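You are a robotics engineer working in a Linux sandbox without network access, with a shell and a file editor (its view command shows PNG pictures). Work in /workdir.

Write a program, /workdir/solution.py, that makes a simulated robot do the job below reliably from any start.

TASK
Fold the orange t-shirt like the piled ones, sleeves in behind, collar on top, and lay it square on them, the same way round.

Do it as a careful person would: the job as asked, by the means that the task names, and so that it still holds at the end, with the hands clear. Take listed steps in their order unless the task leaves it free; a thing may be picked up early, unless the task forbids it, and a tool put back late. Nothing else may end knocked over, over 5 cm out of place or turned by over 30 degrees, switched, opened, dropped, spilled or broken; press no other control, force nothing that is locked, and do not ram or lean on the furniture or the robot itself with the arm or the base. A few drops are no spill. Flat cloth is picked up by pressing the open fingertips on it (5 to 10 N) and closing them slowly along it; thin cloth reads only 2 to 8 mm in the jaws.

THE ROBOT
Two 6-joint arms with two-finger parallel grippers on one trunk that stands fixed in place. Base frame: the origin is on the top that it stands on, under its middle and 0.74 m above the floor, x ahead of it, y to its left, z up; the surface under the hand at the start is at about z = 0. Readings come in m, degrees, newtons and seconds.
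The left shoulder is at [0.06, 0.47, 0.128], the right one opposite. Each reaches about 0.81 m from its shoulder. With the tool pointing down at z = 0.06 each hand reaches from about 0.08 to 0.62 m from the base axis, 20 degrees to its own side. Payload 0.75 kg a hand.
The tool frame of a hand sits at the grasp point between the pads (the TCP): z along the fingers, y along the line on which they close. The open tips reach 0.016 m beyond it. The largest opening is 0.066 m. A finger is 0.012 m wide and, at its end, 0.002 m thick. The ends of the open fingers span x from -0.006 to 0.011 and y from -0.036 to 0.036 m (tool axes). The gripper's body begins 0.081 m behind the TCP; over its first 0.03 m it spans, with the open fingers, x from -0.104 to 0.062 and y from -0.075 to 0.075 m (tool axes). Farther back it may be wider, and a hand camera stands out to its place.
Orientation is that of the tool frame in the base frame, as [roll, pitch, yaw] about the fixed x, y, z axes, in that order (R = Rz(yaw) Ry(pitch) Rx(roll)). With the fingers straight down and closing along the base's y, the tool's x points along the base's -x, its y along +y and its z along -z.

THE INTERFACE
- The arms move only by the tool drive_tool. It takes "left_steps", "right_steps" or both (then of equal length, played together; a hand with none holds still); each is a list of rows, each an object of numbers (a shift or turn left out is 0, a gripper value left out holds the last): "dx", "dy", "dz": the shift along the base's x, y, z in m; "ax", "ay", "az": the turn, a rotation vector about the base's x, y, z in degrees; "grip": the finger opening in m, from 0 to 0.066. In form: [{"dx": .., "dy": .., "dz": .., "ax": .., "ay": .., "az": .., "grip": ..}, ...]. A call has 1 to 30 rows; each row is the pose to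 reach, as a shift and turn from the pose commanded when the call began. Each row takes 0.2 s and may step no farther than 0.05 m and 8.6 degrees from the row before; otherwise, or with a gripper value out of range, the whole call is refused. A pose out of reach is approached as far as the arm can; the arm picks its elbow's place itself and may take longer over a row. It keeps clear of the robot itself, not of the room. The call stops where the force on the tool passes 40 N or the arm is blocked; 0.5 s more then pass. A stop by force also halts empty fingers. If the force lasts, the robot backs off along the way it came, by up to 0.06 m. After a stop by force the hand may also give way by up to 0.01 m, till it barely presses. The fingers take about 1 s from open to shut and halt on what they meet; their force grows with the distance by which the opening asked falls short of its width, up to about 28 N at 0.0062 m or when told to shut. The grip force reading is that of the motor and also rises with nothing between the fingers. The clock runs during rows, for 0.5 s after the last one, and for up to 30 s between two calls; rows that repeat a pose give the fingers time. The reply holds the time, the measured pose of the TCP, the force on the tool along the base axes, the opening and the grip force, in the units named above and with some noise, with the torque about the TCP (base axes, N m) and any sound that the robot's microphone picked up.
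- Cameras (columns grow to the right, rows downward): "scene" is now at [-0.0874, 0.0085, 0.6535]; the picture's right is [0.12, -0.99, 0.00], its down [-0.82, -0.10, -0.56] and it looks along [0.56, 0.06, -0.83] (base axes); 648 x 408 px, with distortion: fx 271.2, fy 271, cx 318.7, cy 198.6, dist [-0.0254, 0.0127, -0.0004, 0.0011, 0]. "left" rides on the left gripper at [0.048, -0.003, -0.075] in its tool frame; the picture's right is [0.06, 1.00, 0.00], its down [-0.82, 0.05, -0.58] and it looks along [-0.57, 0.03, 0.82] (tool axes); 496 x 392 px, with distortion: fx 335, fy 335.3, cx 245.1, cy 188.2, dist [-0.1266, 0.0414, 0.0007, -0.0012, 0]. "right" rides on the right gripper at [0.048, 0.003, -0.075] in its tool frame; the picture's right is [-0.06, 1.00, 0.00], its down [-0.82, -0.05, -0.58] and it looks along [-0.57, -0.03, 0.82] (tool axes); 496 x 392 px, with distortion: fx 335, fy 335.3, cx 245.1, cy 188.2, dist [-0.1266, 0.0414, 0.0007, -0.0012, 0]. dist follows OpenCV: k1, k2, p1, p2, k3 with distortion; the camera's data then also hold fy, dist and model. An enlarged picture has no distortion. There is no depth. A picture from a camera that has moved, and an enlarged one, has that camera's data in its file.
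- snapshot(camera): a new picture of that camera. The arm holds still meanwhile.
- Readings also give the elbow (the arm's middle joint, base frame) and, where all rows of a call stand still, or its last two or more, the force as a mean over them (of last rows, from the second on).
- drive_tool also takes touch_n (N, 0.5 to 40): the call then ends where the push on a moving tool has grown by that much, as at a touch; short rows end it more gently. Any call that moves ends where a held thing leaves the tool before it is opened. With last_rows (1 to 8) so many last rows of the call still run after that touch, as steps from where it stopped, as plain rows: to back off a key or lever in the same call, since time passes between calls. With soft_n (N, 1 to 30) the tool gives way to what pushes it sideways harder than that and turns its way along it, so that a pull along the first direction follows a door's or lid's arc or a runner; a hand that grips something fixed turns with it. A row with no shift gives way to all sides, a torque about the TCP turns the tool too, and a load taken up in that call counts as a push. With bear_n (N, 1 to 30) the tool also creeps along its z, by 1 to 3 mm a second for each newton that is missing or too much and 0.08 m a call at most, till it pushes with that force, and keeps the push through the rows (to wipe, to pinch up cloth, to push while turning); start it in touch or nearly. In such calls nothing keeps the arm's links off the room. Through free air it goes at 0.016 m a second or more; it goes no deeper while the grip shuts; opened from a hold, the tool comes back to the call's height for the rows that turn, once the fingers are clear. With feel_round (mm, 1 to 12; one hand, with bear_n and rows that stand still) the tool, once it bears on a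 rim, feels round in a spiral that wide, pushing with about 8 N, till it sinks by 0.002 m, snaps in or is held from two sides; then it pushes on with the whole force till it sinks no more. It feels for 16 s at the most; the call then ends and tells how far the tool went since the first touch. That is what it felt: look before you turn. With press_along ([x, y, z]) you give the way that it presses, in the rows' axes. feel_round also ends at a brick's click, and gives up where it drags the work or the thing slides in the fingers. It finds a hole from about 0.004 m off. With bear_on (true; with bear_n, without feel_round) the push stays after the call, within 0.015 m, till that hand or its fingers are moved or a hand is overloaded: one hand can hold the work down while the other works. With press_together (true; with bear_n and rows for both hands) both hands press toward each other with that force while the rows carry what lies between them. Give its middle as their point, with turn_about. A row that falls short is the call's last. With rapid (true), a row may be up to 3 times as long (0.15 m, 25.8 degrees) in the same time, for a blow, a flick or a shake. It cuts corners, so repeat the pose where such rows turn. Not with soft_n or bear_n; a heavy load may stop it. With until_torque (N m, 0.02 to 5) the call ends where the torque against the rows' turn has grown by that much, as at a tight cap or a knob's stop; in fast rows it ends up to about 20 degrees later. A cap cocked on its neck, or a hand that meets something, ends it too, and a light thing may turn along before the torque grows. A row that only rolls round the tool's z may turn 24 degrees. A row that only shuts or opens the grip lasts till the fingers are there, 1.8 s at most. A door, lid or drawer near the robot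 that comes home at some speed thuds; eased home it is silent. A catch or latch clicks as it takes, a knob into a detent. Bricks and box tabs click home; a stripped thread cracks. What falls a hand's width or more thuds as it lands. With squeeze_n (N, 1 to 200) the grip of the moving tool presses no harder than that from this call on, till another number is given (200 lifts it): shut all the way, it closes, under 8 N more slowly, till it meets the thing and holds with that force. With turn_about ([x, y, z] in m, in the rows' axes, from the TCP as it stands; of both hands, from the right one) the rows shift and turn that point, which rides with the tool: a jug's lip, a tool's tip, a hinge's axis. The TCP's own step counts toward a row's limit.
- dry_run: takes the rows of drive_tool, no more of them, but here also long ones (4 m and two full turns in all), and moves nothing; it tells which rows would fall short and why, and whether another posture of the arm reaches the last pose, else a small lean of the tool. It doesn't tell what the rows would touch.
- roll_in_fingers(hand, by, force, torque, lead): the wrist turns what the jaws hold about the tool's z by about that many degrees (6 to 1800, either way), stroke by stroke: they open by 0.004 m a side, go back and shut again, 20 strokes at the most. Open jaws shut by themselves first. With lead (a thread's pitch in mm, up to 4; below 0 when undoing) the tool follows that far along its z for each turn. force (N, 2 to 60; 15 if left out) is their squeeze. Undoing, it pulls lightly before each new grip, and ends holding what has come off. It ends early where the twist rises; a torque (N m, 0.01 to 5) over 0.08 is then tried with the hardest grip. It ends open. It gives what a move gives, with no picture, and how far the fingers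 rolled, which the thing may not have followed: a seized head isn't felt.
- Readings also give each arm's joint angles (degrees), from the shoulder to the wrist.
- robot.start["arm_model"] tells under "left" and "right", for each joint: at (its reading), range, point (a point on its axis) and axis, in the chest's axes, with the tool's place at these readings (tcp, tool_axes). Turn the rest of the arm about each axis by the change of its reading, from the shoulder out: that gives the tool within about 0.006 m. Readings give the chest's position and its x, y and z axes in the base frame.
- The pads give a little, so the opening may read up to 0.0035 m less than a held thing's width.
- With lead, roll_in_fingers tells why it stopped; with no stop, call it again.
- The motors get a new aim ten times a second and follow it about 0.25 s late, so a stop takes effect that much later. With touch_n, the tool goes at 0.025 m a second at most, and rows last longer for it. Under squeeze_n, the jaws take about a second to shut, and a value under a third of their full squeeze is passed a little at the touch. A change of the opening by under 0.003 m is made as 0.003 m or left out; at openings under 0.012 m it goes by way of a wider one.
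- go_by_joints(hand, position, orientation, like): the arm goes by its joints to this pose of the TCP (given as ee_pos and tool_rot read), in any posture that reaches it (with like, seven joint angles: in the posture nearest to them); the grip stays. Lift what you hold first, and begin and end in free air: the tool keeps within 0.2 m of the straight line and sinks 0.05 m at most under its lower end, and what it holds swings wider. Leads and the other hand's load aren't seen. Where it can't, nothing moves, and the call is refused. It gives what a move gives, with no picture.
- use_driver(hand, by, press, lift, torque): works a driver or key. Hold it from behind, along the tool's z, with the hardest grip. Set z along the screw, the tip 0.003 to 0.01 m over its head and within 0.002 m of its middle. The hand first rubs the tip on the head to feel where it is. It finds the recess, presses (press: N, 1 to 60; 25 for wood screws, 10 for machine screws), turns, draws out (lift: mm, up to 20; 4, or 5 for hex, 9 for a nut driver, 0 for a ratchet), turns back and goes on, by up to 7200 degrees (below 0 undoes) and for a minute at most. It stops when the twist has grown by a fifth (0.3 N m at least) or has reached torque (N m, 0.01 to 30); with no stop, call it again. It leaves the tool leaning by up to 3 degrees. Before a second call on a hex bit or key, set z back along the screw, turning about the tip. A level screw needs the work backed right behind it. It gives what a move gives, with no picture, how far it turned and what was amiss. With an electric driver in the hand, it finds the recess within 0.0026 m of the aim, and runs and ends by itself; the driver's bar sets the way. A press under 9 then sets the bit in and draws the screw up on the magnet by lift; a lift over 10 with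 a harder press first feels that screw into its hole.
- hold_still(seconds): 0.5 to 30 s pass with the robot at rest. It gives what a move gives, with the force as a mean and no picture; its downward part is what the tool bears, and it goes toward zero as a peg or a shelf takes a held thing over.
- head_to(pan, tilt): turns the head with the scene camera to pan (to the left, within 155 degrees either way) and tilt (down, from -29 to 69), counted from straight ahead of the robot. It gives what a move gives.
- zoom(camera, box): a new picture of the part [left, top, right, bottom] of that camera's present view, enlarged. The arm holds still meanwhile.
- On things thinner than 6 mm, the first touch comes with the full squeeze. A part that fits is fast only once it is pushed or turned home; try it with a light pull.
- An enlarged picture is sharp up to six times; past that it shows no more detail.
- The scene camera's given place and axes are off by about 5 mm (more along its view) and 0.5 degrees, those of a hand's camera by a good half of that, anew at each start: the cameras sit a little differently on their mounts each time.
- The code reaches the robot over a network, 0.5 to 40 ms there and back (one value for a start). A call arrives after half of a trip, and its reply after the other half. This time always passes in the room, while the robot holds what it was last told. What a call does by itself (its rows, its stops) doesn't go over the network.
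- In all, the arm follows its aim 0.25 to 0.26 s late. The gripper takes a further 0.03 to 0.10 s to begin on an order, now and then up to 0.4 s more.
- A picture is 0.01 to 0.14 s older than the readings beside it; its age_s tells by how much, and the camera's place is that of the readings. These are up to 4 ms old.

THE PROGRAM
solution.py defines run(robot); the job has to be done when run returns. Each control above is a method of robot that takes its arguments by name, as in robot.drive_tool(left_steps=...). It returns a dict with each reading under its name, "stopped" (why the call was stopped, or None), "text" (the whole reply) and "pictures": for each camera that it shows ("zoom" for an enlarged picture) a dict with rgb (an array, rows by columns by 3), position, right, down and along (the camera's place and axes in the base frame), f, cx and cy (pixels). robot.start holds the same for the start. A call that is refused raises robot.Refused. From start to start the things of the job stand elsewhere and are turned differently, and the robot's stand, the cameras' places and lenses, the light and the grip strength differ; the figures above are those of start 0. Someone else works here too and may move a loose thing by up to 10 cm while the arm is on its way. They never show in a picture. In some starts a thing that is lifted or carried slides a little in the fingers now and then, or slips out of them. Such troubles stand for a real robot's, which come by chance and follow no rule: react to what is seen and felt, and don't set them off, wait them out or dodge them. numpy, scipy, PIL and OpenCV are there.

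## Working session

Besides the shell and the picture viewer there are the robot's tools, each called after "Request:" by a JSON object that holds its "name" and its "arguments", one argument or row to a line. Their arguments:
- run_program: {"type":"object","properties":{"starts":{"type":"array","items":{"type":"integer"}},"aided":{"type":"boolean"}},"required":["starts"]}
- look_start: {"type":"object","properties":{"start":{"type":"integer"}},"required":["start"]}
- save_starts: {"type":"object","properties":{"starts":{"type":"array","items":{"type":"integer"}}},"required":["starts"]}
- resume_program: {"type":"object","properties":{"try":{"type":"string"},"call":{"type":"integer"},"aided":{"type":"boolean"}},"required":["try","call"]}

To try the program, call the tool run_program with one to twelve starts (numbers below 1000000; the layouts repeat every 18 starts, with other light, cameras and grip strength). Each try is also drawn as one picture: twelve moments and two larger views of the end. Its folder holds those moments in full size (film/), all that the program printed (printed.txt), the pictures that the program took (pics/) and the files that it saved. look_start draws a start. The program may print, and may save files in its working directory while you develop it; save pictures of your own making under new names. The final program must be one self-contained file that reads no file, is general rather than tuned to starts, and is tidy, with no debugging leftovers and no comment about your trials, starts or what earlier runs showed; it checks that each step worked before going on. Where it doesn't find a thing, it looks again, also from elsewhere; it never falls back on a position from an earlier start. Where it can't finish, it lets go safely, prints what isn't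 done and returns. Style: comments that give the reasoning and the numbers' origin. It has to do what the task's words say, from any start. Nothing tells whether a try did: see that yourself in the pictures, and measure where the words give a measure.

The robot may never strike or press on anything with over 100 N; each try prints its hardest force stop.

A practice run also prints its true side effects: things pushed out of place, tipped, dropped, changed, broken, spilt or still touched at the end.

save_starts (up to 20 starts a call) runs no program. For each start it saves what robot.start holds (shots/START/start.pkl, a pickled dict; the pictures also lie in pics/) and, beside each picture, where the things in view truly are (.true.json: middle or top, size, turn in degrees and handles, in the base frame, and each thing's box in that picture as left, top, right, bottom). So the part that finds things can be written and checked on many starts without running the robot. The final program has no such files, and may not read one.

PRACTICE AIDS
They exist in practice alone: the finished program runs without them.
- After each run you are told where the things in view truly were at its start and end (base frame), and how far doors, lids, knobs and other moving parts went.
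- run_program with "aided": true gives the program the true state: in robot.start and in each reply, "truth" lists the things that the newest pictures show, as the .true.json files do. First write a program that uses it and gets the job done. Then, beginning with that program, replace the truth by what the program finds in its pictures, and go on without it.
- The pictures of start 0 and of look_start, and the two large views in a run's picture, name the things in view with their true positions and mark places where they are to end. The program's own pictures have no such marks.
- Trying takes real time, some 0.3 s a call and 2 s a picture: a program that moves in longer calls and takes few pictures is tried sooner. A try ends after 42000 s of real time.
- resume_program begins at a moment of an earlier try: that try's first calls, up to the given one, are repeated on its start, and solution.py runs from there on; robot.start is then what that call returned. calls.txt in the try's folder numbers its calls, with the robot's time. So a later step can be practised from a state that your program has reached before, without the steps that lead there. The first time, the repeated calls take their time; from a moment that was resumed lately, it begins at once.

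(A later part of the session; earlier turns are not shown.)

Request:
{"name": "run_program", "arguments": {
  "starts": [0,1,2,3,4,6,7,8,9,10,13,17],
  "aided": true
}}

```text
start 0: the program ran to its end; ended at 102 s after 69 calls; force stops 0; side effects: work pile was pushed out of place; picture: runs/013_start0/film.png
truly, at the start (base frame, m): work t-shirt middle [0.305, 0.002, 0.007], its own corners (two of the hem, then the upper outer ends) [[0.471, 0.162, 0.002], [0.259, -0.288, 0.002], [0.268, -0.342, 0.008], [0.506, 0.33, 0.018]], the middle of its top edge [0.261, 0.04, 0.01], 46% lying open
truly, at the end (base frame, m): work t-shirt middle [0.347, 0.359, 0.005], its own corners (two of the hem, then the upper outer ends) [[0.452, 0.562, 0.002], [0.393, 0.076, 0.002], [0.415, 0.028, 0.008], [0.432, 0.683, -0.066]], the middle of its top edge [0.293, 0.381, 0.01], 43% lying open; folded work t-shirt middle [0.378, -0.396, 0.029], turned -96.0 degrees; folded work t-shirt middle [0.394, -0.41, 0.009], turned -99.0 degrees

start 1: the program ran to its end; ended at 112 s after 71 calls; force stops 0; side effects: work pile was pushed out of place; work pile was pushed out of place; picture: runs/013_start1/film.png
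truly, at the start (base frame, m): work t-shirt middle [0.359, -0.02, 0.007], its own corners (two of the hem, then the upper outer ends) [[0.499, 0.163, 0.002], [0.356, -0.313, 0.002], [0.373, -0.365, 0.008], [0.509, 0.335, 0.018]], the middle of its top edge [0.309, 0.012, 0.01], 45% lying open
truly, at the end (base frame, m): work t-shirt middle [0.354, 0.36, 0.001], its own corners (two of the hem, then the upper outer ends) [[0.454, 0.57, 0.002], [0.41, 0.082, 0.002], [0.434, 0.034, 0.007], [0.429, 0.626, -0.13]], the middle of its top edge [0.299, 0.386, 0.01], 41% lying open; folded work t-shirt middle [0.383, -0.543, 0.009], turned -46.0 degrees; folded work t-shirt middle [0.378, -0.436, 0.029], turned -29.0 degrees

start 2: the program ran to its end; ended at 96 s after 69 calls; force stops 0; side effects: work pile was pushed out of place; picture: runs/013_start2/film.png
truly, at the start (base frame, m): work t-shirt middle [0.353, 0.044, 0.007], its own corners (two of the hem, then the upper outer ends) [[0.444, 0.255, 0.002], [0.422, -0.241, 0.002], [0.451, -0.287, 0.008], [0.412, 0.424, 0.018]], the middle of its top edge [0.297, 0.062, 0.01], 46% lying open
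truly, at the end (base frame, m): work t-shirt middle [0.359, 0.353, 0.005], its own corners (two of the hem, then the upper outer ends) [[0.458, 0.56, 0.002], [0.415, 0.07, 0.002], [0.44, 0.023, 0.007], [0.432, 0.684, -0.062]], the middle of its top edge [0.304, 0.374, 0.01], 43% lying open; folded work t-shirt middle [0.383, -0.399, 0.029], turned -93.0 degrees; folded work t-shirt middle [0.4, -0.41, 0.009], turned -95.0 degrees

start 3: the program ran to its end; ended at 102 s after 71 calls; force stops 0; side effects: work pile was pushed out of place; work pile was pushed out of place; picture: runs/013_start3/film.png
truly, at the start (base frame, m): work t-shirt middle [0.417, -0.065, 0.007], its own corners (two of the hem, then the upper outer ends) [[0.574, 0.104, 0.002], [0.386, -0.357, 0.002], [0.398, -0.41, 0.008], [0.599, 0.273, 0.018]], the middle of its top edge [0.37, -0.029, 0.01], 46% lying open; folded work t-shirt middle [0.452, -0.654, 0.029], turned -80.0 degrees; folded work t-shirt middle [0.468, -0.65, 0.009], turned -83.0 degrees
truly, at the end (base frame, m): work t-shirt middle [0.36, 0.341, -0.003], its own corners (two of the hem, then the upper outer ends) [[0.453, 0.552, 0.002], [0.426, 0.064, 0.002], [0.454, 0.018, 0.007], [0.426, 0.59, -0.157]], the middle of its top edge [0.304, 0.368, 0.01], 40% lying open; folded work t-shirt middle [0.39, -0.456, 0.009], turned -105.0 degrees; folded work t-shirt middle [0.384, -0.233, 0.023], turned -94.0 degrees

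start 4: the program ran to its end; ended at 112 s after 70 calls; force stops 0; side effects: work pile was pushed out of place; picture: runs/013_start4/film.png
truly, at the start (base frame, m): work t-shirt middle [0.375, 0.038, 0.007], its own corners (two of the hem, then the upper outer ends) [[0.514, 0.222, 0.002], [0.375, -0.256, 0.002], [0.392, -0.307, 0.008], [0.522, 0.393, 0.018]], the middle of its top edge [0.325, 0.069, 0.01], 45% lying open
truly, at the end (base frame, m): work t-shirt middle [0.346, 0.357, 0.007], its own corners (two of the hem, then the upper outer ends) [[0.449, 0.558, 0.002], [0.397, 0.075, 0.002], [0.419, 0.027, 0.007], [0.432, 0.728, 0.006]], the middle of its top edge [0.291, 0.378, 0.01], 44% lying open; folded work t-shirt middle [0.368, -0.388, 0.029], turned -93.0 degrees; folded work t-shirt middle [0.385, -0.401, 0.009], turned -95.0 degrees

start 6: the program ran to its end; ended at 99 s after 67 calls; force stops 0; side effects: work pile was pushed out of place; picture: runs/013_start6/film.png
truly, at the start (base frame, m): work t-shirt middle [0.389, 0.047, 0.007], its own corners (two of the hem, then the upper outer ends) [[0.567, 0.191, 0.002], [0.317, -0.238, 0.002], [0.321, -0.292, 0.008], [0.618, 0.356, 0.018]], the middle of its top edge [0.348, 0.089, 0.01], 46% lying open
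truly, at the end (base frame, m): work t-shirt middle [0.354, 0.36, 0.005], its own corners (two of the hem, then the upper outer ends) [[0.459, 0.562, 0.002], [0.401, 0.076, 0.002], [0.424, 0.028, 0.007], [0.44, 0.682, -0.068]], the middle of its top edge [0.3, 0.382, 0.01], 43% lying open; folded work t-shirt middle [0.382, -0.398, 0.029], turned -101.0 degrees; folded work t-shirt middle [0.396, -0.407, 0.009], turned -103.0 degrees

start 7: the program ran to its end; ended at 111 s after 70 calls; force stops 0; side effects: work pile was pushed out of place; work pile was pushed out of place; picture: runs/013_start7/film.png
truly, at the start (base frame, m): work t-shirt middle [0.364, -0.008, 0.007], its own corners (two of the hem, then the upper outer ends) [[0.552, 0.125, 0.002], [0.273, -0.287, 0.002], [0.274, -0.341, 0.008], [0.612, 0.286, 0.018]], the middle of its top edge [0.326, 0.037, 0.01], 46% lying open
truly, at the end (base frame, m): work t-shirt middle [0.355, 0.358, 0.001], its own corners (two of the hem, then the upper outer ends) [[0.459, 0.566, 0.002], [0.402, 0.077, 0.002], [0.425, 0.029, 0.007], [0.44, 0.623, -0.126]], the middle of its top edge [0.3, 0.386, 0.01], 42% lying open; folded work t-shirt middle [0.392, -0.296, 0.009], turned -89.0 degrees

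start 8: the program ran to its end; ended at 116 s after 70 calls; force stops 0; side effects: work pile was pushed out of place; picture: runs/013_start8/film.png
truly, at the start (base frame, m): work t-shirt middle [0.433, -0.028, 0.007], its own corners (two of the hem, then the upper outer ends) [[0.519, 0.186, 0.002], [0.509, -0.311, 0.002], [0.54, -0.356, 0.008], [0.482, 0.354, 0.018]], the middle of its top edge [0.377, -0.011, 0.01], 46% lying open; folded work t-shirt middle [0.399, -0.583, 0.029], turned -82.0 degrees; folded work t-shirt middle [0.415, -0.58, 0.009], turned -84.0 degrees
truly, at the end (base frame, m): work t-shirt middle [0.363, 0.349, 0.002], its own corners (two of the hem, then the upper outer ends) [[0.461, 0.558, 0.002], [0.418, 0.07, 0.002], [0.442, 0.023, 0.007], [0.438, 0.625, -0.116]], the middle of its top edge [0.308, 0.373, 0.01], 41% lying open; folded work t-shirt middle [0.384, -0.372, 0.029], turned -102.0 degrees; folded work t-shirt middle [0.397, -0.38, 0.009], turned -105.0 degrees

start 9: the program ran to its end; ended at 101 s after 71 calls; force stops 0; side effects: work pile was pushed out of place; picture: runs/013_start9/film.png
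truly, at the start (base frame, m): work t-shirt middle [0.416, 0.057, 0.007], its own corners (two of the hem, then the upper outer ends) [[0.519, 0.263, 0.002], [0.469, -0.231, 0.002], [0.495, -0.279, 0.008], [0.497, 0.433, 0.018]], the middle of its top edge [0.362, 0.079, 0.01], 46% lying open
truly, at the end (base frame, m): work t-shirt middle [0.353, 0.344, 0.006], its own corners (two of the hem, then the upper outer ends) [[0.442, 0.551, 0.002], [0.424, 0.071, 0.002], [0.446, 0.023, 0.006], [0.41, 0.688, -0.049]], the middle of its top edge [0.297, 0.36, 0.01], 43% lying open; folded work t-shirt middle [0.374, -0.39, 0.029], turned -90.0 degrees; folded work t-shirt middle [0.392, -0.401, 0.009], turned -93.0 degrees

start 10: the program ran to its end; ended at 106 s after 67 calls; force stops 0; side effects: work pile was pushed out of place; picture: runs/013_start10/film.png
truly, at the start (base frame, m): work t-shirt middle [0.364, 0.006, 0.007], its own corners (two of the hem, then the upper outer ends) [[0.551, 0.14, 0.002], [0.276, -0.274, 0.002], [0.277, -0.329, 0.008], [0.61, 0.301, 0.018]], the middle of its top edge [0.325, 0.05, 0.01], 46% lying open
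truly, at the end (base frame, m): work t-shirt middle [0.351, 0.347, 0.006], its own corners (two of the hem, then the upper outer ends) [[0.443, 0.557, 0.002], [0.418, 0.064, 0.002], [0.444, 0.017, 0.007], [0.413, 0.687, -0.056]], the middle of its top edge [0.295, 0.366, 0.01], 44% lying open; folded work t-shirt middle [0.369, -0.377, 0.029], turned -103.0 degrees; folded work t-shirt middle [0.383, -0.367, 0.009], turned -104.0 degrees

start 13: the program ran to its end; ended at 103 s after 69 calls; force stops 0; side effects: work pile was pushed out of place; picture: runs/013_start13/film.png
truly, at the start (base frame, m): work t-shirt middle [0.364, -0.03, 0.007], its own corners (two of the hem, then the upper outer ends) [[0.559, 0.093, 0.002], [0.259, -0.304, 0.002], [0.257, -0.358, 0.008], [0.627, 0.25, 0.018]], the middle of its top edge [0.328, 0.017, 0.01], 46% lying open
truly, at the end (base frame, m): work t-shirt middle [0.358, 0.356, 0.001], its own corners (two of the hem, then the upper outer ends) [[0.462, 0.564, 0.002], [0.406, 0.076, 0.002], [0.429, 0.027, 0.008], [0.44, 0.623, -0.125]], the middle of its top edge [0.304, 0.383, 0.01], 41% lying open; folded work t-shirt middle [0.386, -0.394, 0.029], turned -103.0 degrees; folded work t-shirt middle [0.392, -0.375, 0.009], turned -107.0 degrees

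start 17: the program ran to its end; ended at 108 s after 70 calls; force stops 0; side effects: work pile was pushed out of place; picture: runs/013_start17/film.png
truly, at the start (base frame, m): work t-shirt middle [0.428, -0.031, 0.007], its own corners (two of the hem, then the upper outer ends) [[0.553, 0.163, 0.002], [0.449, -0.323, 0.002], [0.47, -0.373, 0.008], [0.549, 0.335, 0.018]], the middle of its top edge [0.376, -0.003, 0.01], 45% lying open
truly, at the end (base frame, m): work t-shirt middle [0.358, 0.356, 0.001], its own corners (two of the hem, then the upper outer ends) [[0.451, 0.569, 0.002], [0.422, 0.078, 0.002], [0.449, 0.032, 0.006], [0.423, 0.625, -0.128]], the middle of its top edge [0.302, 0.38, 0.01], 41% lying open; folded work t-shirt middle [0.372, -0.386, 0.029], turned -101.0 degrees; folded work t-shirt middle [0.383, -0.391, 0.009], turned -101.0 degrees
```

```bash
cd /workdir; for s in 0 1 2 3 4 6 7 8 9 10 13 17; do d=runs/013_start$s; echo "== $s $(head -1 $d/log.txt)"; grep -E 'TRUTH|^pile|  drag|drag  ' $d/log.txt | awk '/drag  /{n++; if(n%4==3) print; next} {print}' | sed 's/Frame//g' | cut -c1-150 | sed -E 's/^(pile \([^)]*\) [0-9.]{3,4})[0-9]* (.*)/\1/' ; done
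```

```text
== 0 (5, 5, 0.066, 0, 0.12)
pile ([ 0.384 -0.595], -9.0) 1.0
  drag ([ 0.384 -0.595], -9.0) ([ 0.39 -0.2 ], 12.0)
 14 drag                   t=29.9 (439s) R [ 401 -208   55] Fz 5.2 w 65.3/0 
TRUTH [] [[0.347, 0.359, 0.005]]
pile ([ 0.383 -0.199], -12.2) 1.0
  drag ([ 0.383 -0.199], -12.2) ([ 0.384 -0.595], -9.0)
 25 drag                   t=47.1 (494s) R [ 387 -581   53] Fz 5.1 w 66.1/0 
TRUTH [([0.378, -0.595, 0.029], -8.0), ([0.393, -0.607, 0.009], -10.0)] [[0.347, 0.359, 0.005]]
pile ([ 0.383 -0.599], -7.6) 1.0
  drag ([ 0.383 -0.599], -7.6) ([ 0.37 -0.2 ], 0.0)
 36 drag                   t=63.1 (557s) R [ 378 -209   55] Fz 6.2 w 65.3/0 
TRUTH [] [[0.347, 0.359, 0.005]]
pile ([ 0.37  -0.197], -12.7) 1.0
TRUTH [([0.365, -0.196, 0.029], -13.0), ([0.378, -0.204, 0.009], -15.0)] [[0.347, 0.359, 0.005]]
  drag ([ 0.37  -0.197], -12.7) ([ 0.38 -0.4 ], -8.0)
 65 drag                   t=98.4 (675s) R [ 380 -388   53] Fz 5.8 w 66.1/0 
TRUTH [([0.378, -0.396, 0.029], -6.0), ([0.394, -0.41, 0.009], -9.0)] [[0.347, 0.359, 0.005]]
== 1 (5, 8, 0.066, 90, 0.12)
pile ([ 0.39  -0.645], 18.6) 1.0
  drag ([ 0.39  -0.645], 18.6) ([ 0.39 -0.2 ], 12.0)
 16 drag                   t=33.1 (526s) R [ 397 -212   52] Fz 5.1 w 65.9/0 
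TRUTH [] [[0.354, 0.36, 0.001]]
pile ([ 0.39 -0.2 ], 12.0) 1.0
  drag ([ 0.39 -0.2 ], 12.0) ([ 0.39  -0.645], 18.6)
 27 drag                   t=51.6 (594s) R [ 394 -633   52] Fz 5.1 w 65.7/0 
TRUTH [([0.387, -0.648, 0.029], 39.0), ([0.399, -0.652, 0.009], 36.0)] [[0.354, 0.36, 0.001]]
pile ([ 0.394 -0.659], 38.9) 0.92
  drag ([ 0.394 -0.659], 38.9) ([ 0.37 -0.2 ], 0.0)
 38 drag                   t=71.3 (669s) R [ 372 -211   50] Fz 3.4 w 65.8/0 
TRUTH [([0.379, -0.256, 0.029], 75.0), ([0.387, -0.407, 0.009], 46.0)] [[0.354, 0.36, 0.001]]
pile ([ 0.37 -0.2 ], 0.0) 0.34
TRUTH [([0.379, -0.256, 0.029], 75.0), ([0.387, -0.407, 0.009], 46.0)] [[0.354, 0.36, 0.001]]
  drag ([ 0.37 -0.2 ], 0.0) ([ 0.38 -0.4 ], -8.0)
 67 drag                   t=106.7 (785s) R [ 384 -386   51] Fz 10.0 w 65.9/0 
TRUTH [([0.378, -0.436, 0.029], 61.0), ([0.383, -0.543, 0.009], 44.0)] [[0.354, 0.36, 0.001]]
== 2 (8, 12, 0.066, 0, 0.12)
pile ([ 0.435 -0.572], 1.7) 1.0
  drag ([ 0.435 -0.572], 1.7) ([ 0.39 -0.2 ], 12.0)
 15 drag                   t=28.6 (435s) R [ 403 -214   51] Fz 8.4 w 65.9/0 
TRUTH [] [[0.359, 0.353, 0.005]]
pile ([ 0.398 -0.212], 5.9) 1.0
  drag ([ 0.398 -0.212], 5.9) ([ 0.435 -0.572], 1.7)
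 26 drag                   t=44.5 (483s) R [ 442 -557   52] Fz 8.8 w 65.3/0 
TRUTH [([0.441, -0.57, 0.029], 8.0), ([0.457, -0.567, 0.009], 5.0)] [[0.359, 0.353, 0.005]]
pile ([ 0.438 -0.56 ], 7.4) 1.0
  drag ([ 0.438 -0.56 ], 7.4) ([ 0.37 -0.2 ], 0.0)
 37 drag                   t=59.4 (531s) R [ 380 -214   51] Fz 8.3 w 65.9/0 
TRUTH [] [[0.359, 0.353, 0.005]]
pile ([ 0.373 -0.212], -0.1) 1.0
TRUTH [([0.377, -0.218, 0.029], 0.0), ([0.395, -0.225, 0.009], -2.0)] [[0.359, 0.353, 0.005]]
  drag ([ 0.373 -0.212], -0.1) ([ 0.38 -0.4 ], -8.0)
 65 drag                   t=92.2 (645s) R [ 384 -385   52] Fz 15.1 w 65.1/0 
TRUTH [([0.383, -0.399, 0.029], -3.0), ([0.4, -0.41, 0.009], -5.0)] [[0.359, 0.353, 0.005]]
== 3 (3, 8, 0.066, 0, 0.2)
pile ([ 0.464 -0.651], 9.8) 1.0
  drag ([ 0.464 -0.651], 9.8) ([ 0.39 -0.2 ], 12.0)
 14 drag                   t=28.6 (478s) R [ 396 -209   53] Fz 2.7 w 66.0/1 
TRUTH [([0.382, -0.259, 0.029], 29.0), ([0.4, -0.29, 0.009], 23.0)] [[0.36, 0.341, -0.003]]
pile ([ 0.395 -0.259], 25.1) 0.96
  drag ([ 0.395 -0.259], 25.1) ([ 0.464 -0.651], 9.8)
 26 drag                   t=44.9 (524s) R [ 469 -641   55] Fz 4.8 w 65.3/0 
TRUTH [([0.461, -0.623, 0.029], 7.0), ([0.473, -0.647, 0.009], 2.0)] [[0.36, 0.341, -0.003]]
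pile ([ 0.471 -0.624], 5.7) 0.98
  drag ([ 0.471 -0.624], 5.7) ([ 0.37 -0.2 ], 0.0)
 37 drag                   t=59.8 (571s) R [ 372 -204   46] Fz 0.3 w 65.8/0 
TRUTH [([0.404, -0.433, 0.023], 14.0), ([0.47, -0.641, 0.009], 2.0)] [[0.36, 0.341, -0.003]]
pile ([ 0.448 -0.601], 10.6) 0.46
TRUTH [] [[0.36, 0.341, -0.003]]
 62 drag                   t=90.9 (666s) R [ 445 -596   91] Fz 0.4 w 66.0/0 
  drag ([ 0.448 -0.601], 10.6) ([ 0.38 -0.4 ], -8.0)
TRUTH [([0.384, -0.233, 0.023], -4.0), ([0.39, -0.456, 0.009], -15.0)] [[0.36, 0.341, -0.003]]
== 4 (8, 8, 0.066, 90, 0.07)
pile ([ 0.497 -0.543], -2.5) 1.0
  drag ([ 0.497 -0.543], -2.5) ([ 0.39 -0.2 ], 12.0)
 15 drag                   t=32.0 (440s) R [ 403 -213   53] Fz 8.1 w 65.5/0 
TRUTH [] [[0.346, 0.357, 0.007]]
pile ([ 0.4   -0.216], -7.7) 1.0
  drag ([ 0.4   -0.216], -7.7) ([ 0.497 -0.543], -2.5)
 26 drag                   t=51.5 (502s) R [ 503 -524   52] Fz 10.0 w 65.9/1 
TRUTH [([0.485, -0.525, 0.029], 2.0), ([0.504, -0.531, 0.009], -1.0)] [[0.346, 0.357, 0.007]]
pile ([ 0.5   -0.532], 2.2) 1.0
  drag ([ 0.5   -0.532], 2.2) ([ 0.37 -0.2 ], 0.0)
 37 drag                   t=71.0 (578s) R [ 381 -212   54] Fz 8.2 w 65.5/0 
TRUTH [] [[0.346, 0.357, 0.007]]
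pile ([ 0.377 -0.208], -7.5) 1.0
TRUTH [([0.366, -0.205, 0.029], -8.0), ([0.382, -0.218, 0.009], -10.0)] [[0.346, 0.357, 0.007]]
  drag ([ 0.377 -0.208], -7.5) ([ 0.38 -0.4 ], -8.0)
 66 drag                   t=106.6 (700s) R [ 382 -388   52] Fz 7.8 w 65.9/0 
TRUTH [([0.368, -0.388, 0.029], -3.0), ([0.385, -0.401, 0.009], -5.0)] [[0.346, 0.357, 0.007]]
== 6 (5, 12, 0.066, 90, 0.2)
pile ([ 0.439 -0.558], 3.3) 1.0
  drag ([ 0.439 -0.558], 3.3) ([ 0.39 -0.2 ], 12.0)
 14 drag                   t=28.6 (419s) R [ 399 -209   54] Fz 7.1 w 66.1/0 
TRUTH [] [[0.354, 0.36, 0.005]]
pile ([ 0.395 -0.229], -17.4) 1.0
  drag ([ 0.395 -0.229], -17.4) ([ 0.439 -0.558], 3.3)
 25 drag                   t=45.1 (469s) R [ 439 -542   53] Fz 4.5 w 66.1/0 
TRUTH [([0.436, -0.543, 0.029], -6.0), ([0.451, -0.558, 0.009], -8.0)] [[0.354, 0.36, 0.005]]
pile ([ 0.432 -0.537], -6.3) 1.0
  drag ([ 0.432 -0.537], -6.3) ([ 0.37 -0.2 ], 0.0)
 36 drag                   t=61.8 (516s) R [ 380 -211   54] Fz 6.6 w 65.7/0 
TRUTH [] [[0.354, 0.36, 0.005]]
pile ([ 0.374 -0.228], -27.6) 1.0
TRUTH [([0.378, -0.23, 0.029], -27.0), ([0.385, -0.236, 0.009], -30.0)] [[0.354, 0.36, 0.005]]
  drag ([ 0.374 -0.228], -27.6) ([ 0.38 -0.4 ], -8.0)
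 63 drag                   t=94.2 (619s) R [ 381 -386   52] Fz 10.9 w 66.1/0 
TRUTH [([0.382, -0.398, 0.029], -11.0), ([0.396, -0.407, 0.009], -13.0)] [[0.354, 0.36, 0.005]]
== 7 (12, 4, 0.066, 90, 0.12)
pile ([ 0.452 -0.632], 20.4) 1.0
  drag ([ 0.452 -0.632], 20.4) ([ 0.39 -0.2 ], 12.0)
 14 drag                   t=31.1 (471s) R [ 403 -214   52] Fz 12.0 w 65.6/0 
TRUTH [] [[0.355, 0.358, 0.001]]
pile ([ 0.396 -0.227], 3.5) 0.95
  drag ([ 0.396 -0.227], 3.5) ([ 0.452 -0.632], 20.4)
 26 drag                   t=50.7 (532s) R [ 461 -610   51] Fz 12.8 w 66.0/1 
TRUTH [([0.447, -0.603, 0.029], 21.0), ([0.466, -0.632, 0.009], 21.0)] [[0.355, 0.358, 0.001]]
pile ([ 0.457 -0.609], 21.2) 1.0
  drag ([ 0.457 -0.609], 21.2) ([ 0.37 -0.2 ], 0.0)
 37 drag                   t=69.9 (605s) R [ 385 -217   52] Fz 13.1 w 65.5/0 
TRUTH [([0.392, -0.296, 0.009], 1.0)] [[0.355, 0.358, 0.001]]
pile ([ 0.376 -0.287], 1.2) 0.79
TRUTH [([0.373, -0.202, 0.029], -1.0), ([0.392, -0.296, 0.009], 1.0)] [[0.355, 0.358, 0.001]]
  drag ([ 0.376 -0.287], 1.2) ([ 0.38 -0.4 ], -8.0)
 66 drag                   t=105.8 (714s) R [ 379 -398   51] Fz -0.4 w 66.0/0 
TRUTH [([0.392, -0.296, 0.009], 1.0)] [[0.355, 0.358, 0.001]]
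== 8 (5, 5, 0.066, 90, 0.07)
pile ([ 0.392 -0.572], 7.9) 1.0
  drag ([ 0.392 -0.572], 7.9) ([ 0.39 -0.2 ], 12.0)
 15 drag                   t=34.2 (494s) R [ 398 -212   52] Fz 5.2 w 66.0/1 
TRUTH [([0.389, -0.241, 0.029], -27.0)] [[0.363, 0.349, 0.002]]
pile ([ 0.39 -0.2 ], 12.0) 1.0
  drag ([ 0.39 -0.2 ], 12.0) ([ 0.392 -0.572], 7.9)
 26 drag                   t=54.2 (570s) R [ 395 -560   53] Fz 5.0 w 65.6/0 
TRUTH [([0.402, -0.59, 0.029], 1.0), ([0.42, -0.597, 0.009], -2.0)] [[0.363, 0.349, 0.002]]
pile ([ 0.394 -0.579], 0.5) 1.0
  drag ([ 0.394 -0.579], 0.5) ([ 0.37 -0.2 ], 0.0)
 37 drag                   t=74.4 (651s) R [ 379 -212   52] Fz 5.9 w 65.6/0 
TRUTH [([0.371, -0.234, 0.029], -28.0)] [[0.363, 0.349, 0.002]]
pile ([ 0.363 -0.231], -28.5) 1.0
TRUTH [([0.371, -0.234, 0.029], -28.0), ([0.378, -0.24, 0.009], -31.0)] [[0.363, 0.349, 0.002]]
  drag ([ 0.363 -0.231], -28.5) ([ 0.38 -0.4 ], -8.0)
 66 drag                   t=111.1 (773s) R [ 379 -388   53] Fz 7.7 w 66.0/0 
TRUTH [([0.384, -0.372, 0.029], -12.0), ([0.397, -0.38, 0.009], -15.0)] [[0.363, 0.349, 0.002]]
== 9 (3, 8, 0.02, 0, 0.12)
pile ([ 0.401 -0.557], 9.8) 1.0
  drag ([ 0.401 -0.557], 9.8) ([ 0.39 -0.2 ], 12.0)
 15 drag                   t=28.8 (402s) R [ 399 -210   52] Fz 4.9 w 19.7/0 
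TRUTH [] [[0.353, 0.344, 0.006]]
pile ([ 0.396 -0.224], 16.5) 1.0
  drag ([ 0.396 -0.224], 16.5) ([ 0.401 -0.557], 9.8)
 26 drag                   t=45.2 (457s) R [ 405 -548   54] Fz 3.0 w 19.1/0 
TRUTH [([0.396, -0.541, 0.029], 9.0), ([0.412, -0.538, 0.009], 6.0)] [[0.353, 0.344, 0.006]]
pile ([ 0.401 -0.538], 7.9) 1.0
  drag ([ 0.401 -0.538], 7.9) ([ 0.37 -0.2 ], 0.0)
 38 drag                   t=61.7 (508s) R [ 377 -209   53] Fz 4.0 w 19.0/0 
TRUTH [([0.369, -0.231, 0.029], 4.0)] [[0.353, 0.344, 0.006]]
pile ([ 0.374 -0.228], 3.2) 1.0
TRUTH [([0.369, -0.231, 0.029], 4.0), ([0.385, -0.236, 0.009], 1.0)] [[0.353, 0.344, 0.006]]
  drag ([ 0.374 -0.228], 3.2) ([ 0.38 -0.4 ], -8.0)
 67 drag                   t=96.8 (617s) R [ 382 -387   52] Fz 9.2 w 19.1/0 
TRUTH [([0.374, -0.39, 0.029], 0.0), ([0.392, -0.401, 0.009], -3.0)] [[0.353, 0.344, 0.006]]
== 10 (8, 16, 0.066, 90, 0.12)
pile ([ 0.447 -0.593], -5.2) 1.0
  drag ([ 0.447 -0.593], -5.2) ([ 0.39 -0.2 ], 12.0)
 14 drag                   t=31.2 (440s) R [ 402 -212   50] Fz 7.4 w 65.9/1 
TRUTH [] [[0.351, 0.347, 0.006]]
pile ([ 0.393 -0.212], 10.7) 1.0
  drag ([ 0.393 -0.212], 10.7) ([ 0.447 -0.593], -5.2)
 25 drag                   t=49.9 (499s) R [ 452 -579   52] Fz 9.1 w 65.9/0 
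TRUTH [([0.439, -0.567, 0.029], -13.0), ([0.452, -0.574, 0.009], -15.0)] [[0.351, 0.347, 0.006]]
pile ([ 0.453 -0.574], -13.4) 1.0
  drag ([ 0.453 -0.574], -13.4) ([ 0.37 -0.2 ], 0.0)
 36 drag                   t=67.9 (556s) R [ 382 -209   50] Fz 8.5 w 65.9/0 
TRUTH [] [[0.351, 0.347, 0.006]]
pile ([ 0.373 -0.211], 0.8) 1.0
TRUTH [([0.358, -0.21, 0.029], 1.0), ([0.376, -0.216, 0.009], -1.0)] [[0.351, 0.347, 0.006]]
  drag ([ 0.373 -0.211], 0.8) ([ 0.38 -0.4 ], -8.0)
 63 drag                   t=101.2 (673s) R [ 385 -379   50] Fz 19.0 w 65.6/0 
TRUTH [([0.369, -0.377, 0.029], -13.0), ([0.383, -0.367, 0.009], -14.0)] [[0.351, 0.347, 0.006]]
== 13 (5, 8, 0.066, 45, 0.12)
pile ([ 0.371 -0.637], 5.8) 1.0
  drag ([ 0.371 -0.637], 5.8) ([ 0.39 -0.2 ], 12.0)
 14 drag                   t=30.4 (445s) R [ 397 -213   53] Fz 4.2 w 65.8/0 
TRUTH [] [[0.358, 0.356, 0.001]]
pile ([ 0.39 -0.2 ], 12.0) 1.0
  drag ([ 0.39 -0.2 ], 12.0) ([ 0.371 -0.637], 5.8)
 25 drag                   t=47.4 (494s) R [ 375 -626   52] Fz 5.7 w 66.0/0 
TRUTH [([0.379, -0.627, 0.029], 12.0), ([0.395, -0.626, 0.009], 10.0)] [[0.358, 0.356, 0.001]]
pile ([ 0.381 -0.627], 12.2) 1.0
  drag ([ 0.381 -0.627], 12.2) ([ 0.37 -0.2 ], 0.0)
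 36 drag                   t=63.9 (552s) R [ 377 -212   52] Fz 6.1 w 65.6/0 
TRUTH [] [[0.358, 0.356, 0.001]]
pile ([ 0.363 -0.209], -24.2) 1.0
TRUTH [([0.365, -0.208, 0.029], -24.0), ([0.373, -0.213, 0.009], -26.0)] [[0.358, 0.356, 0.001]]
  drag ([ 0.363 -0.209], -24.2) ([ 0.38 -0.4 ], -8.0)
 65 drag                   t=98.7 (666s) R [ 381 -386   52] Fz 8.9 w 66.0/0 
TRUTH [([0.386, -0.394, 0.029], -13.0), ([0.392, -0.375, 0.009], -17.0)] [[0.358, 0.356, 0.001]]
== 17 (5, 12, 0.066, 0, 0.07)
pile ([ 0.343 -0.626], -18.6) 1.0
  drag ([ 0.343 -0.626], -18.6) ([ 0.39 -0.2 ], 12.0)
 14 drag                   t=31.7 (460s) R [ 395 -238   55] Fz 6.0 w 65.0/0 
TRUTH [] [[0.358, 0.356, 0.001]]
pile ([ 0.388 -0.22 ], -10.2) 1.0
 24 drag                   t=43.4 (491s) R [ 392 -219   62] Fz 0.9 w 65.7/0 
  drag ([ 0.388 -0.22 ], -10.2) ([ 0.343 -0.626], -18.6)
TRUTH [([0.387, -0.537, 0.029], -40.0), ([0.389, -0.537, 0.009], -40.0)] [[0.358, 0.356, 0.001]]
pile ([ 0.387 -0.541], -39.8) 1.0
 35 drag                   t=61.2 (563s) R [ 384 -536  108] Fz 1.1 w 65.7/0 
  drag ([ 0.387 -0.541], -39.8) ([ 0.37 -0.2 ], 0.0)
TRUTH [] [[0.358, 0.356, 0.001]]
pile ([ 0.372 -0.218], -15.3) 1.0
TRUTH [([0.37, -0.215, 0.029], -15.0), ([0.38, -0.217, 0.009], -16.0)] [[0.358, 0.356, 0.001]]
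 61 drag                   t=93.7 (682s) R [363  29  73] Fz -1.9 w 66.1/0 
  drag ([ 0.372 -0.218], -15.3) ([ 0.38 -0.4 ], -8.0)
TRUTH [([0.372, -0.386, 0.029], -11.0), ([0.383, -0.391, 0.009], -11.0)] [[0.358, 0.356, 0.001]]
```

```bash
cd /workdir; grep -v '^      >' runs/013_start2/log.txt | tail -28 | cut -c1-170; grep -h '^loose' runs/013_*/log.txt
```

```text
pile Frame([ 0.373 -0.212], -0.1) 1.0 []
 45   [scene]
loose Frame([0.345 0.16 ], 0.9) 0.8891454965357968
 46 _run_code              t=70.1 (568s) R [358  27 105] Fz 0.0 w 65.9/0 
 47 _run_code              t=70.9 (571s) R [357  28 103] Fz 0.6 w 65.9/0 
 48 bear                   t=72.4 (575s) R [357  29  76] Fz 0.4 w 65.9/0 
 49 bear                   t=73.5 (579s) R [356  28  62] Fz -0.6 w 65.9/0 
 50 bear                   t=74.7 (582s) R [357  28  53] Fz -0.1 w 65.9/0 
 51 bear                   t=75.8 (585s) R [356  27  41] Fz 0.3 w 65.9/0 
 52 _run_code              t=77.3 (589s) R [356  27  43] Fz -0.6 w 0.0/23 
 53 carry                  t=78.1 (591s) R [358  40  63] Fz -0.3 w 0.0/24 
 54   [scene]
 55 release                t=79.4 (597s) R [358  40  63] Fz 0.0 w 35.0/0 
 56 release                t=80.1 (599s) R [358  39  71] Fz -0.2 w 35.0/0 
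 57 park                   t=80.8 (601s) R [357  38  71] Fz 0.3 w 35.0/0 
 59   [scene]
TRUTH [([0.377, -0.218, 0.029], 0.0), ([0.395, -0.225, 0.009], -2.0)] [[0.359, 0.353, 0.005]]
 60 drag                   t=83.2 (609s) R [357  37  72] Fz -0.3 w 65.9/0 
 61 drag                   t=86.4 (617s) R [ 373 -209   82] Fz 0.0 w 65.9/0 
 62 drag.bear              t=87.9 (621s) R [ 373 -209   66] Fz 1.2 w 65.9/0 
 63 drag.bear              t=89.0 (625s) R [ 373 -209   52] Fz 4.6 w 65.9/0 
 64 drag.bear              t=90.1 (633s) R [ 373 -209   51] Fz 13.1 w 65.9/0 
  drag Frame([ 0.373 -0.212], -0.1) Frame([ 0.38 -0.4 ], -8.0)
 65 drag                   t=92.2 (645s) R [ 384 -385   52] Fz 15.1 w 65.1/0 
 66 drag                   t=93.1 (651s) R [ 377 -398  114] Fz -1.9 w 65.9/0 
 67 drag.park              t=95.0 (658s) R [ 242 -560  304] Fz -0.2 w 65.9/0 
 69   [scene]
TRUTH [([0.383, -0.399, 0.029], -3.0), ([0.4, -0.41, 0.009], -5.0)] [[0.359, 0.353, 0.005]]
loose Frame([ 0.233 -0.177], -18.9) 1.0
loose Frame([0.334 0.165], -0.7) 0.9027777777777778
loose Frame([ 0.314 -0.216], -10.2) 1.0
loose Frame([0.346 0.159], 1.5) 0.8787128712871287
loose Frame([ 0.275 -0.158], -27.7) 1.0
loose Frame([0.361 0.154], 2.7) 0.8942528735632184
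loose Frame([ 0.25 -0.19], -30.8) 1.0
loose Frame([0.34  0.171], -0.1) 0.9705159705159705
loose Frame([ 0.396 -0.225], -6.2) 1.0
loose Frame([0.355 0.168], 2.6) 0.9950738916256158
loose Frame([ 0.347 -0.148], 3.4) 1.0
loose Frame([0.345 0.16 ], 0.9) 0.8891454965357968
loose Frame([ 0.356 -0.241], -15.9) 1.0
loose Frame([0.362 0.138], 3.2) 0.7864321608040201
loose Frame([ 0.34  -0.152], -9.2) 1.0
loose Frame([0.338 0.166], 0.7) 0.9730941704035875
loose Frame([ 0.295 -0.122], -24.4) 1.0
loose Frame([0.336 0.171], -1.1) 0.8805620608899297
loose Frame([ 0.262 -0.175], -27.6) 1.0
loose Frame([0.338 0.163], -0.3) 0.8987654320987655
loose Frame([ 0.429 -0.218], 4.7) 1.0
loose Frame([0.346 0.164], 0.9) 0.9826732673267327
loose Frame([ 0.409 -0.134], -0.3) 1.0
loose Frame([0.358 0.157], 3.4) 1.0
```

```bash
cd /workdir; grep -A1 -E '^ (46|47|53|56|57|60) ' runs/013_start2/log.txt | cut -c1-330; grep -h '^      >' runs/012_*/log.txt runs/010_*/log.txt | sed -E 's/[-0-9.]+/N/g' | cut -c1-200 | sort | uniq -c | sort -rn | head -30
```

```text
 46 _run_code              t=70.1 (568s) R [358  27 105] Fz 0.0 w 65.9/0 
      > right hand out of reach, approached as far as the arm can: row 14 (row 14: the arm is stretched; short by 0.016 m and 2.0 degrees)
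 47 _run_code              t=70.9 (571s) R [357  28 103] Fz 0.6 w 65.9/0 
      > right hand out of reach, approached as far as the arm can: row 1 (row 1: the arm is stretched; short by 0.03 m and 3.0 degrees)
--
 53 carry                  t=78.1 (591s) R [358  40  63] Fz -0.3 w 0.0/24 
      > right hand out of reach, approached as far as the arm can: row 1 (row 1: the arm is stretched; short by 0.018 m and 2.0 degrees)
--
 56 release                t=80.1 (599s) R [358  39  71] Fz -0.2 w 35.0/0 
      > right hand out of reach, approached as far as the arm can: row 1 (row 1: the arm is stretched; short by 0.026 m and 0.0 degrees)
 57 park                   t=80.8 (601s) R [357  38  71] Fz 0.3 w 35.0/0 
      > right hand out of reach, approached as far as the arm can: row 1 (row 1: the arm is stretched; short by 0.019 m and 0.0 degrees)
--
 60 drag                   t=83.2 (609s) R [357  37  72] Fz -0.3 w 65.9/0 
      > right hand out of reach, approached as far as the arm can: row 1 (row 1: the arm is stretched; short by 0.039 m and 0.0 degrees)
     55       > stops so far: N, the hardest at N N
      1       > right hand out of reach, approached as far as the arm can: row N (row N: the arm is stretched; short by N m and N degrees)
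```

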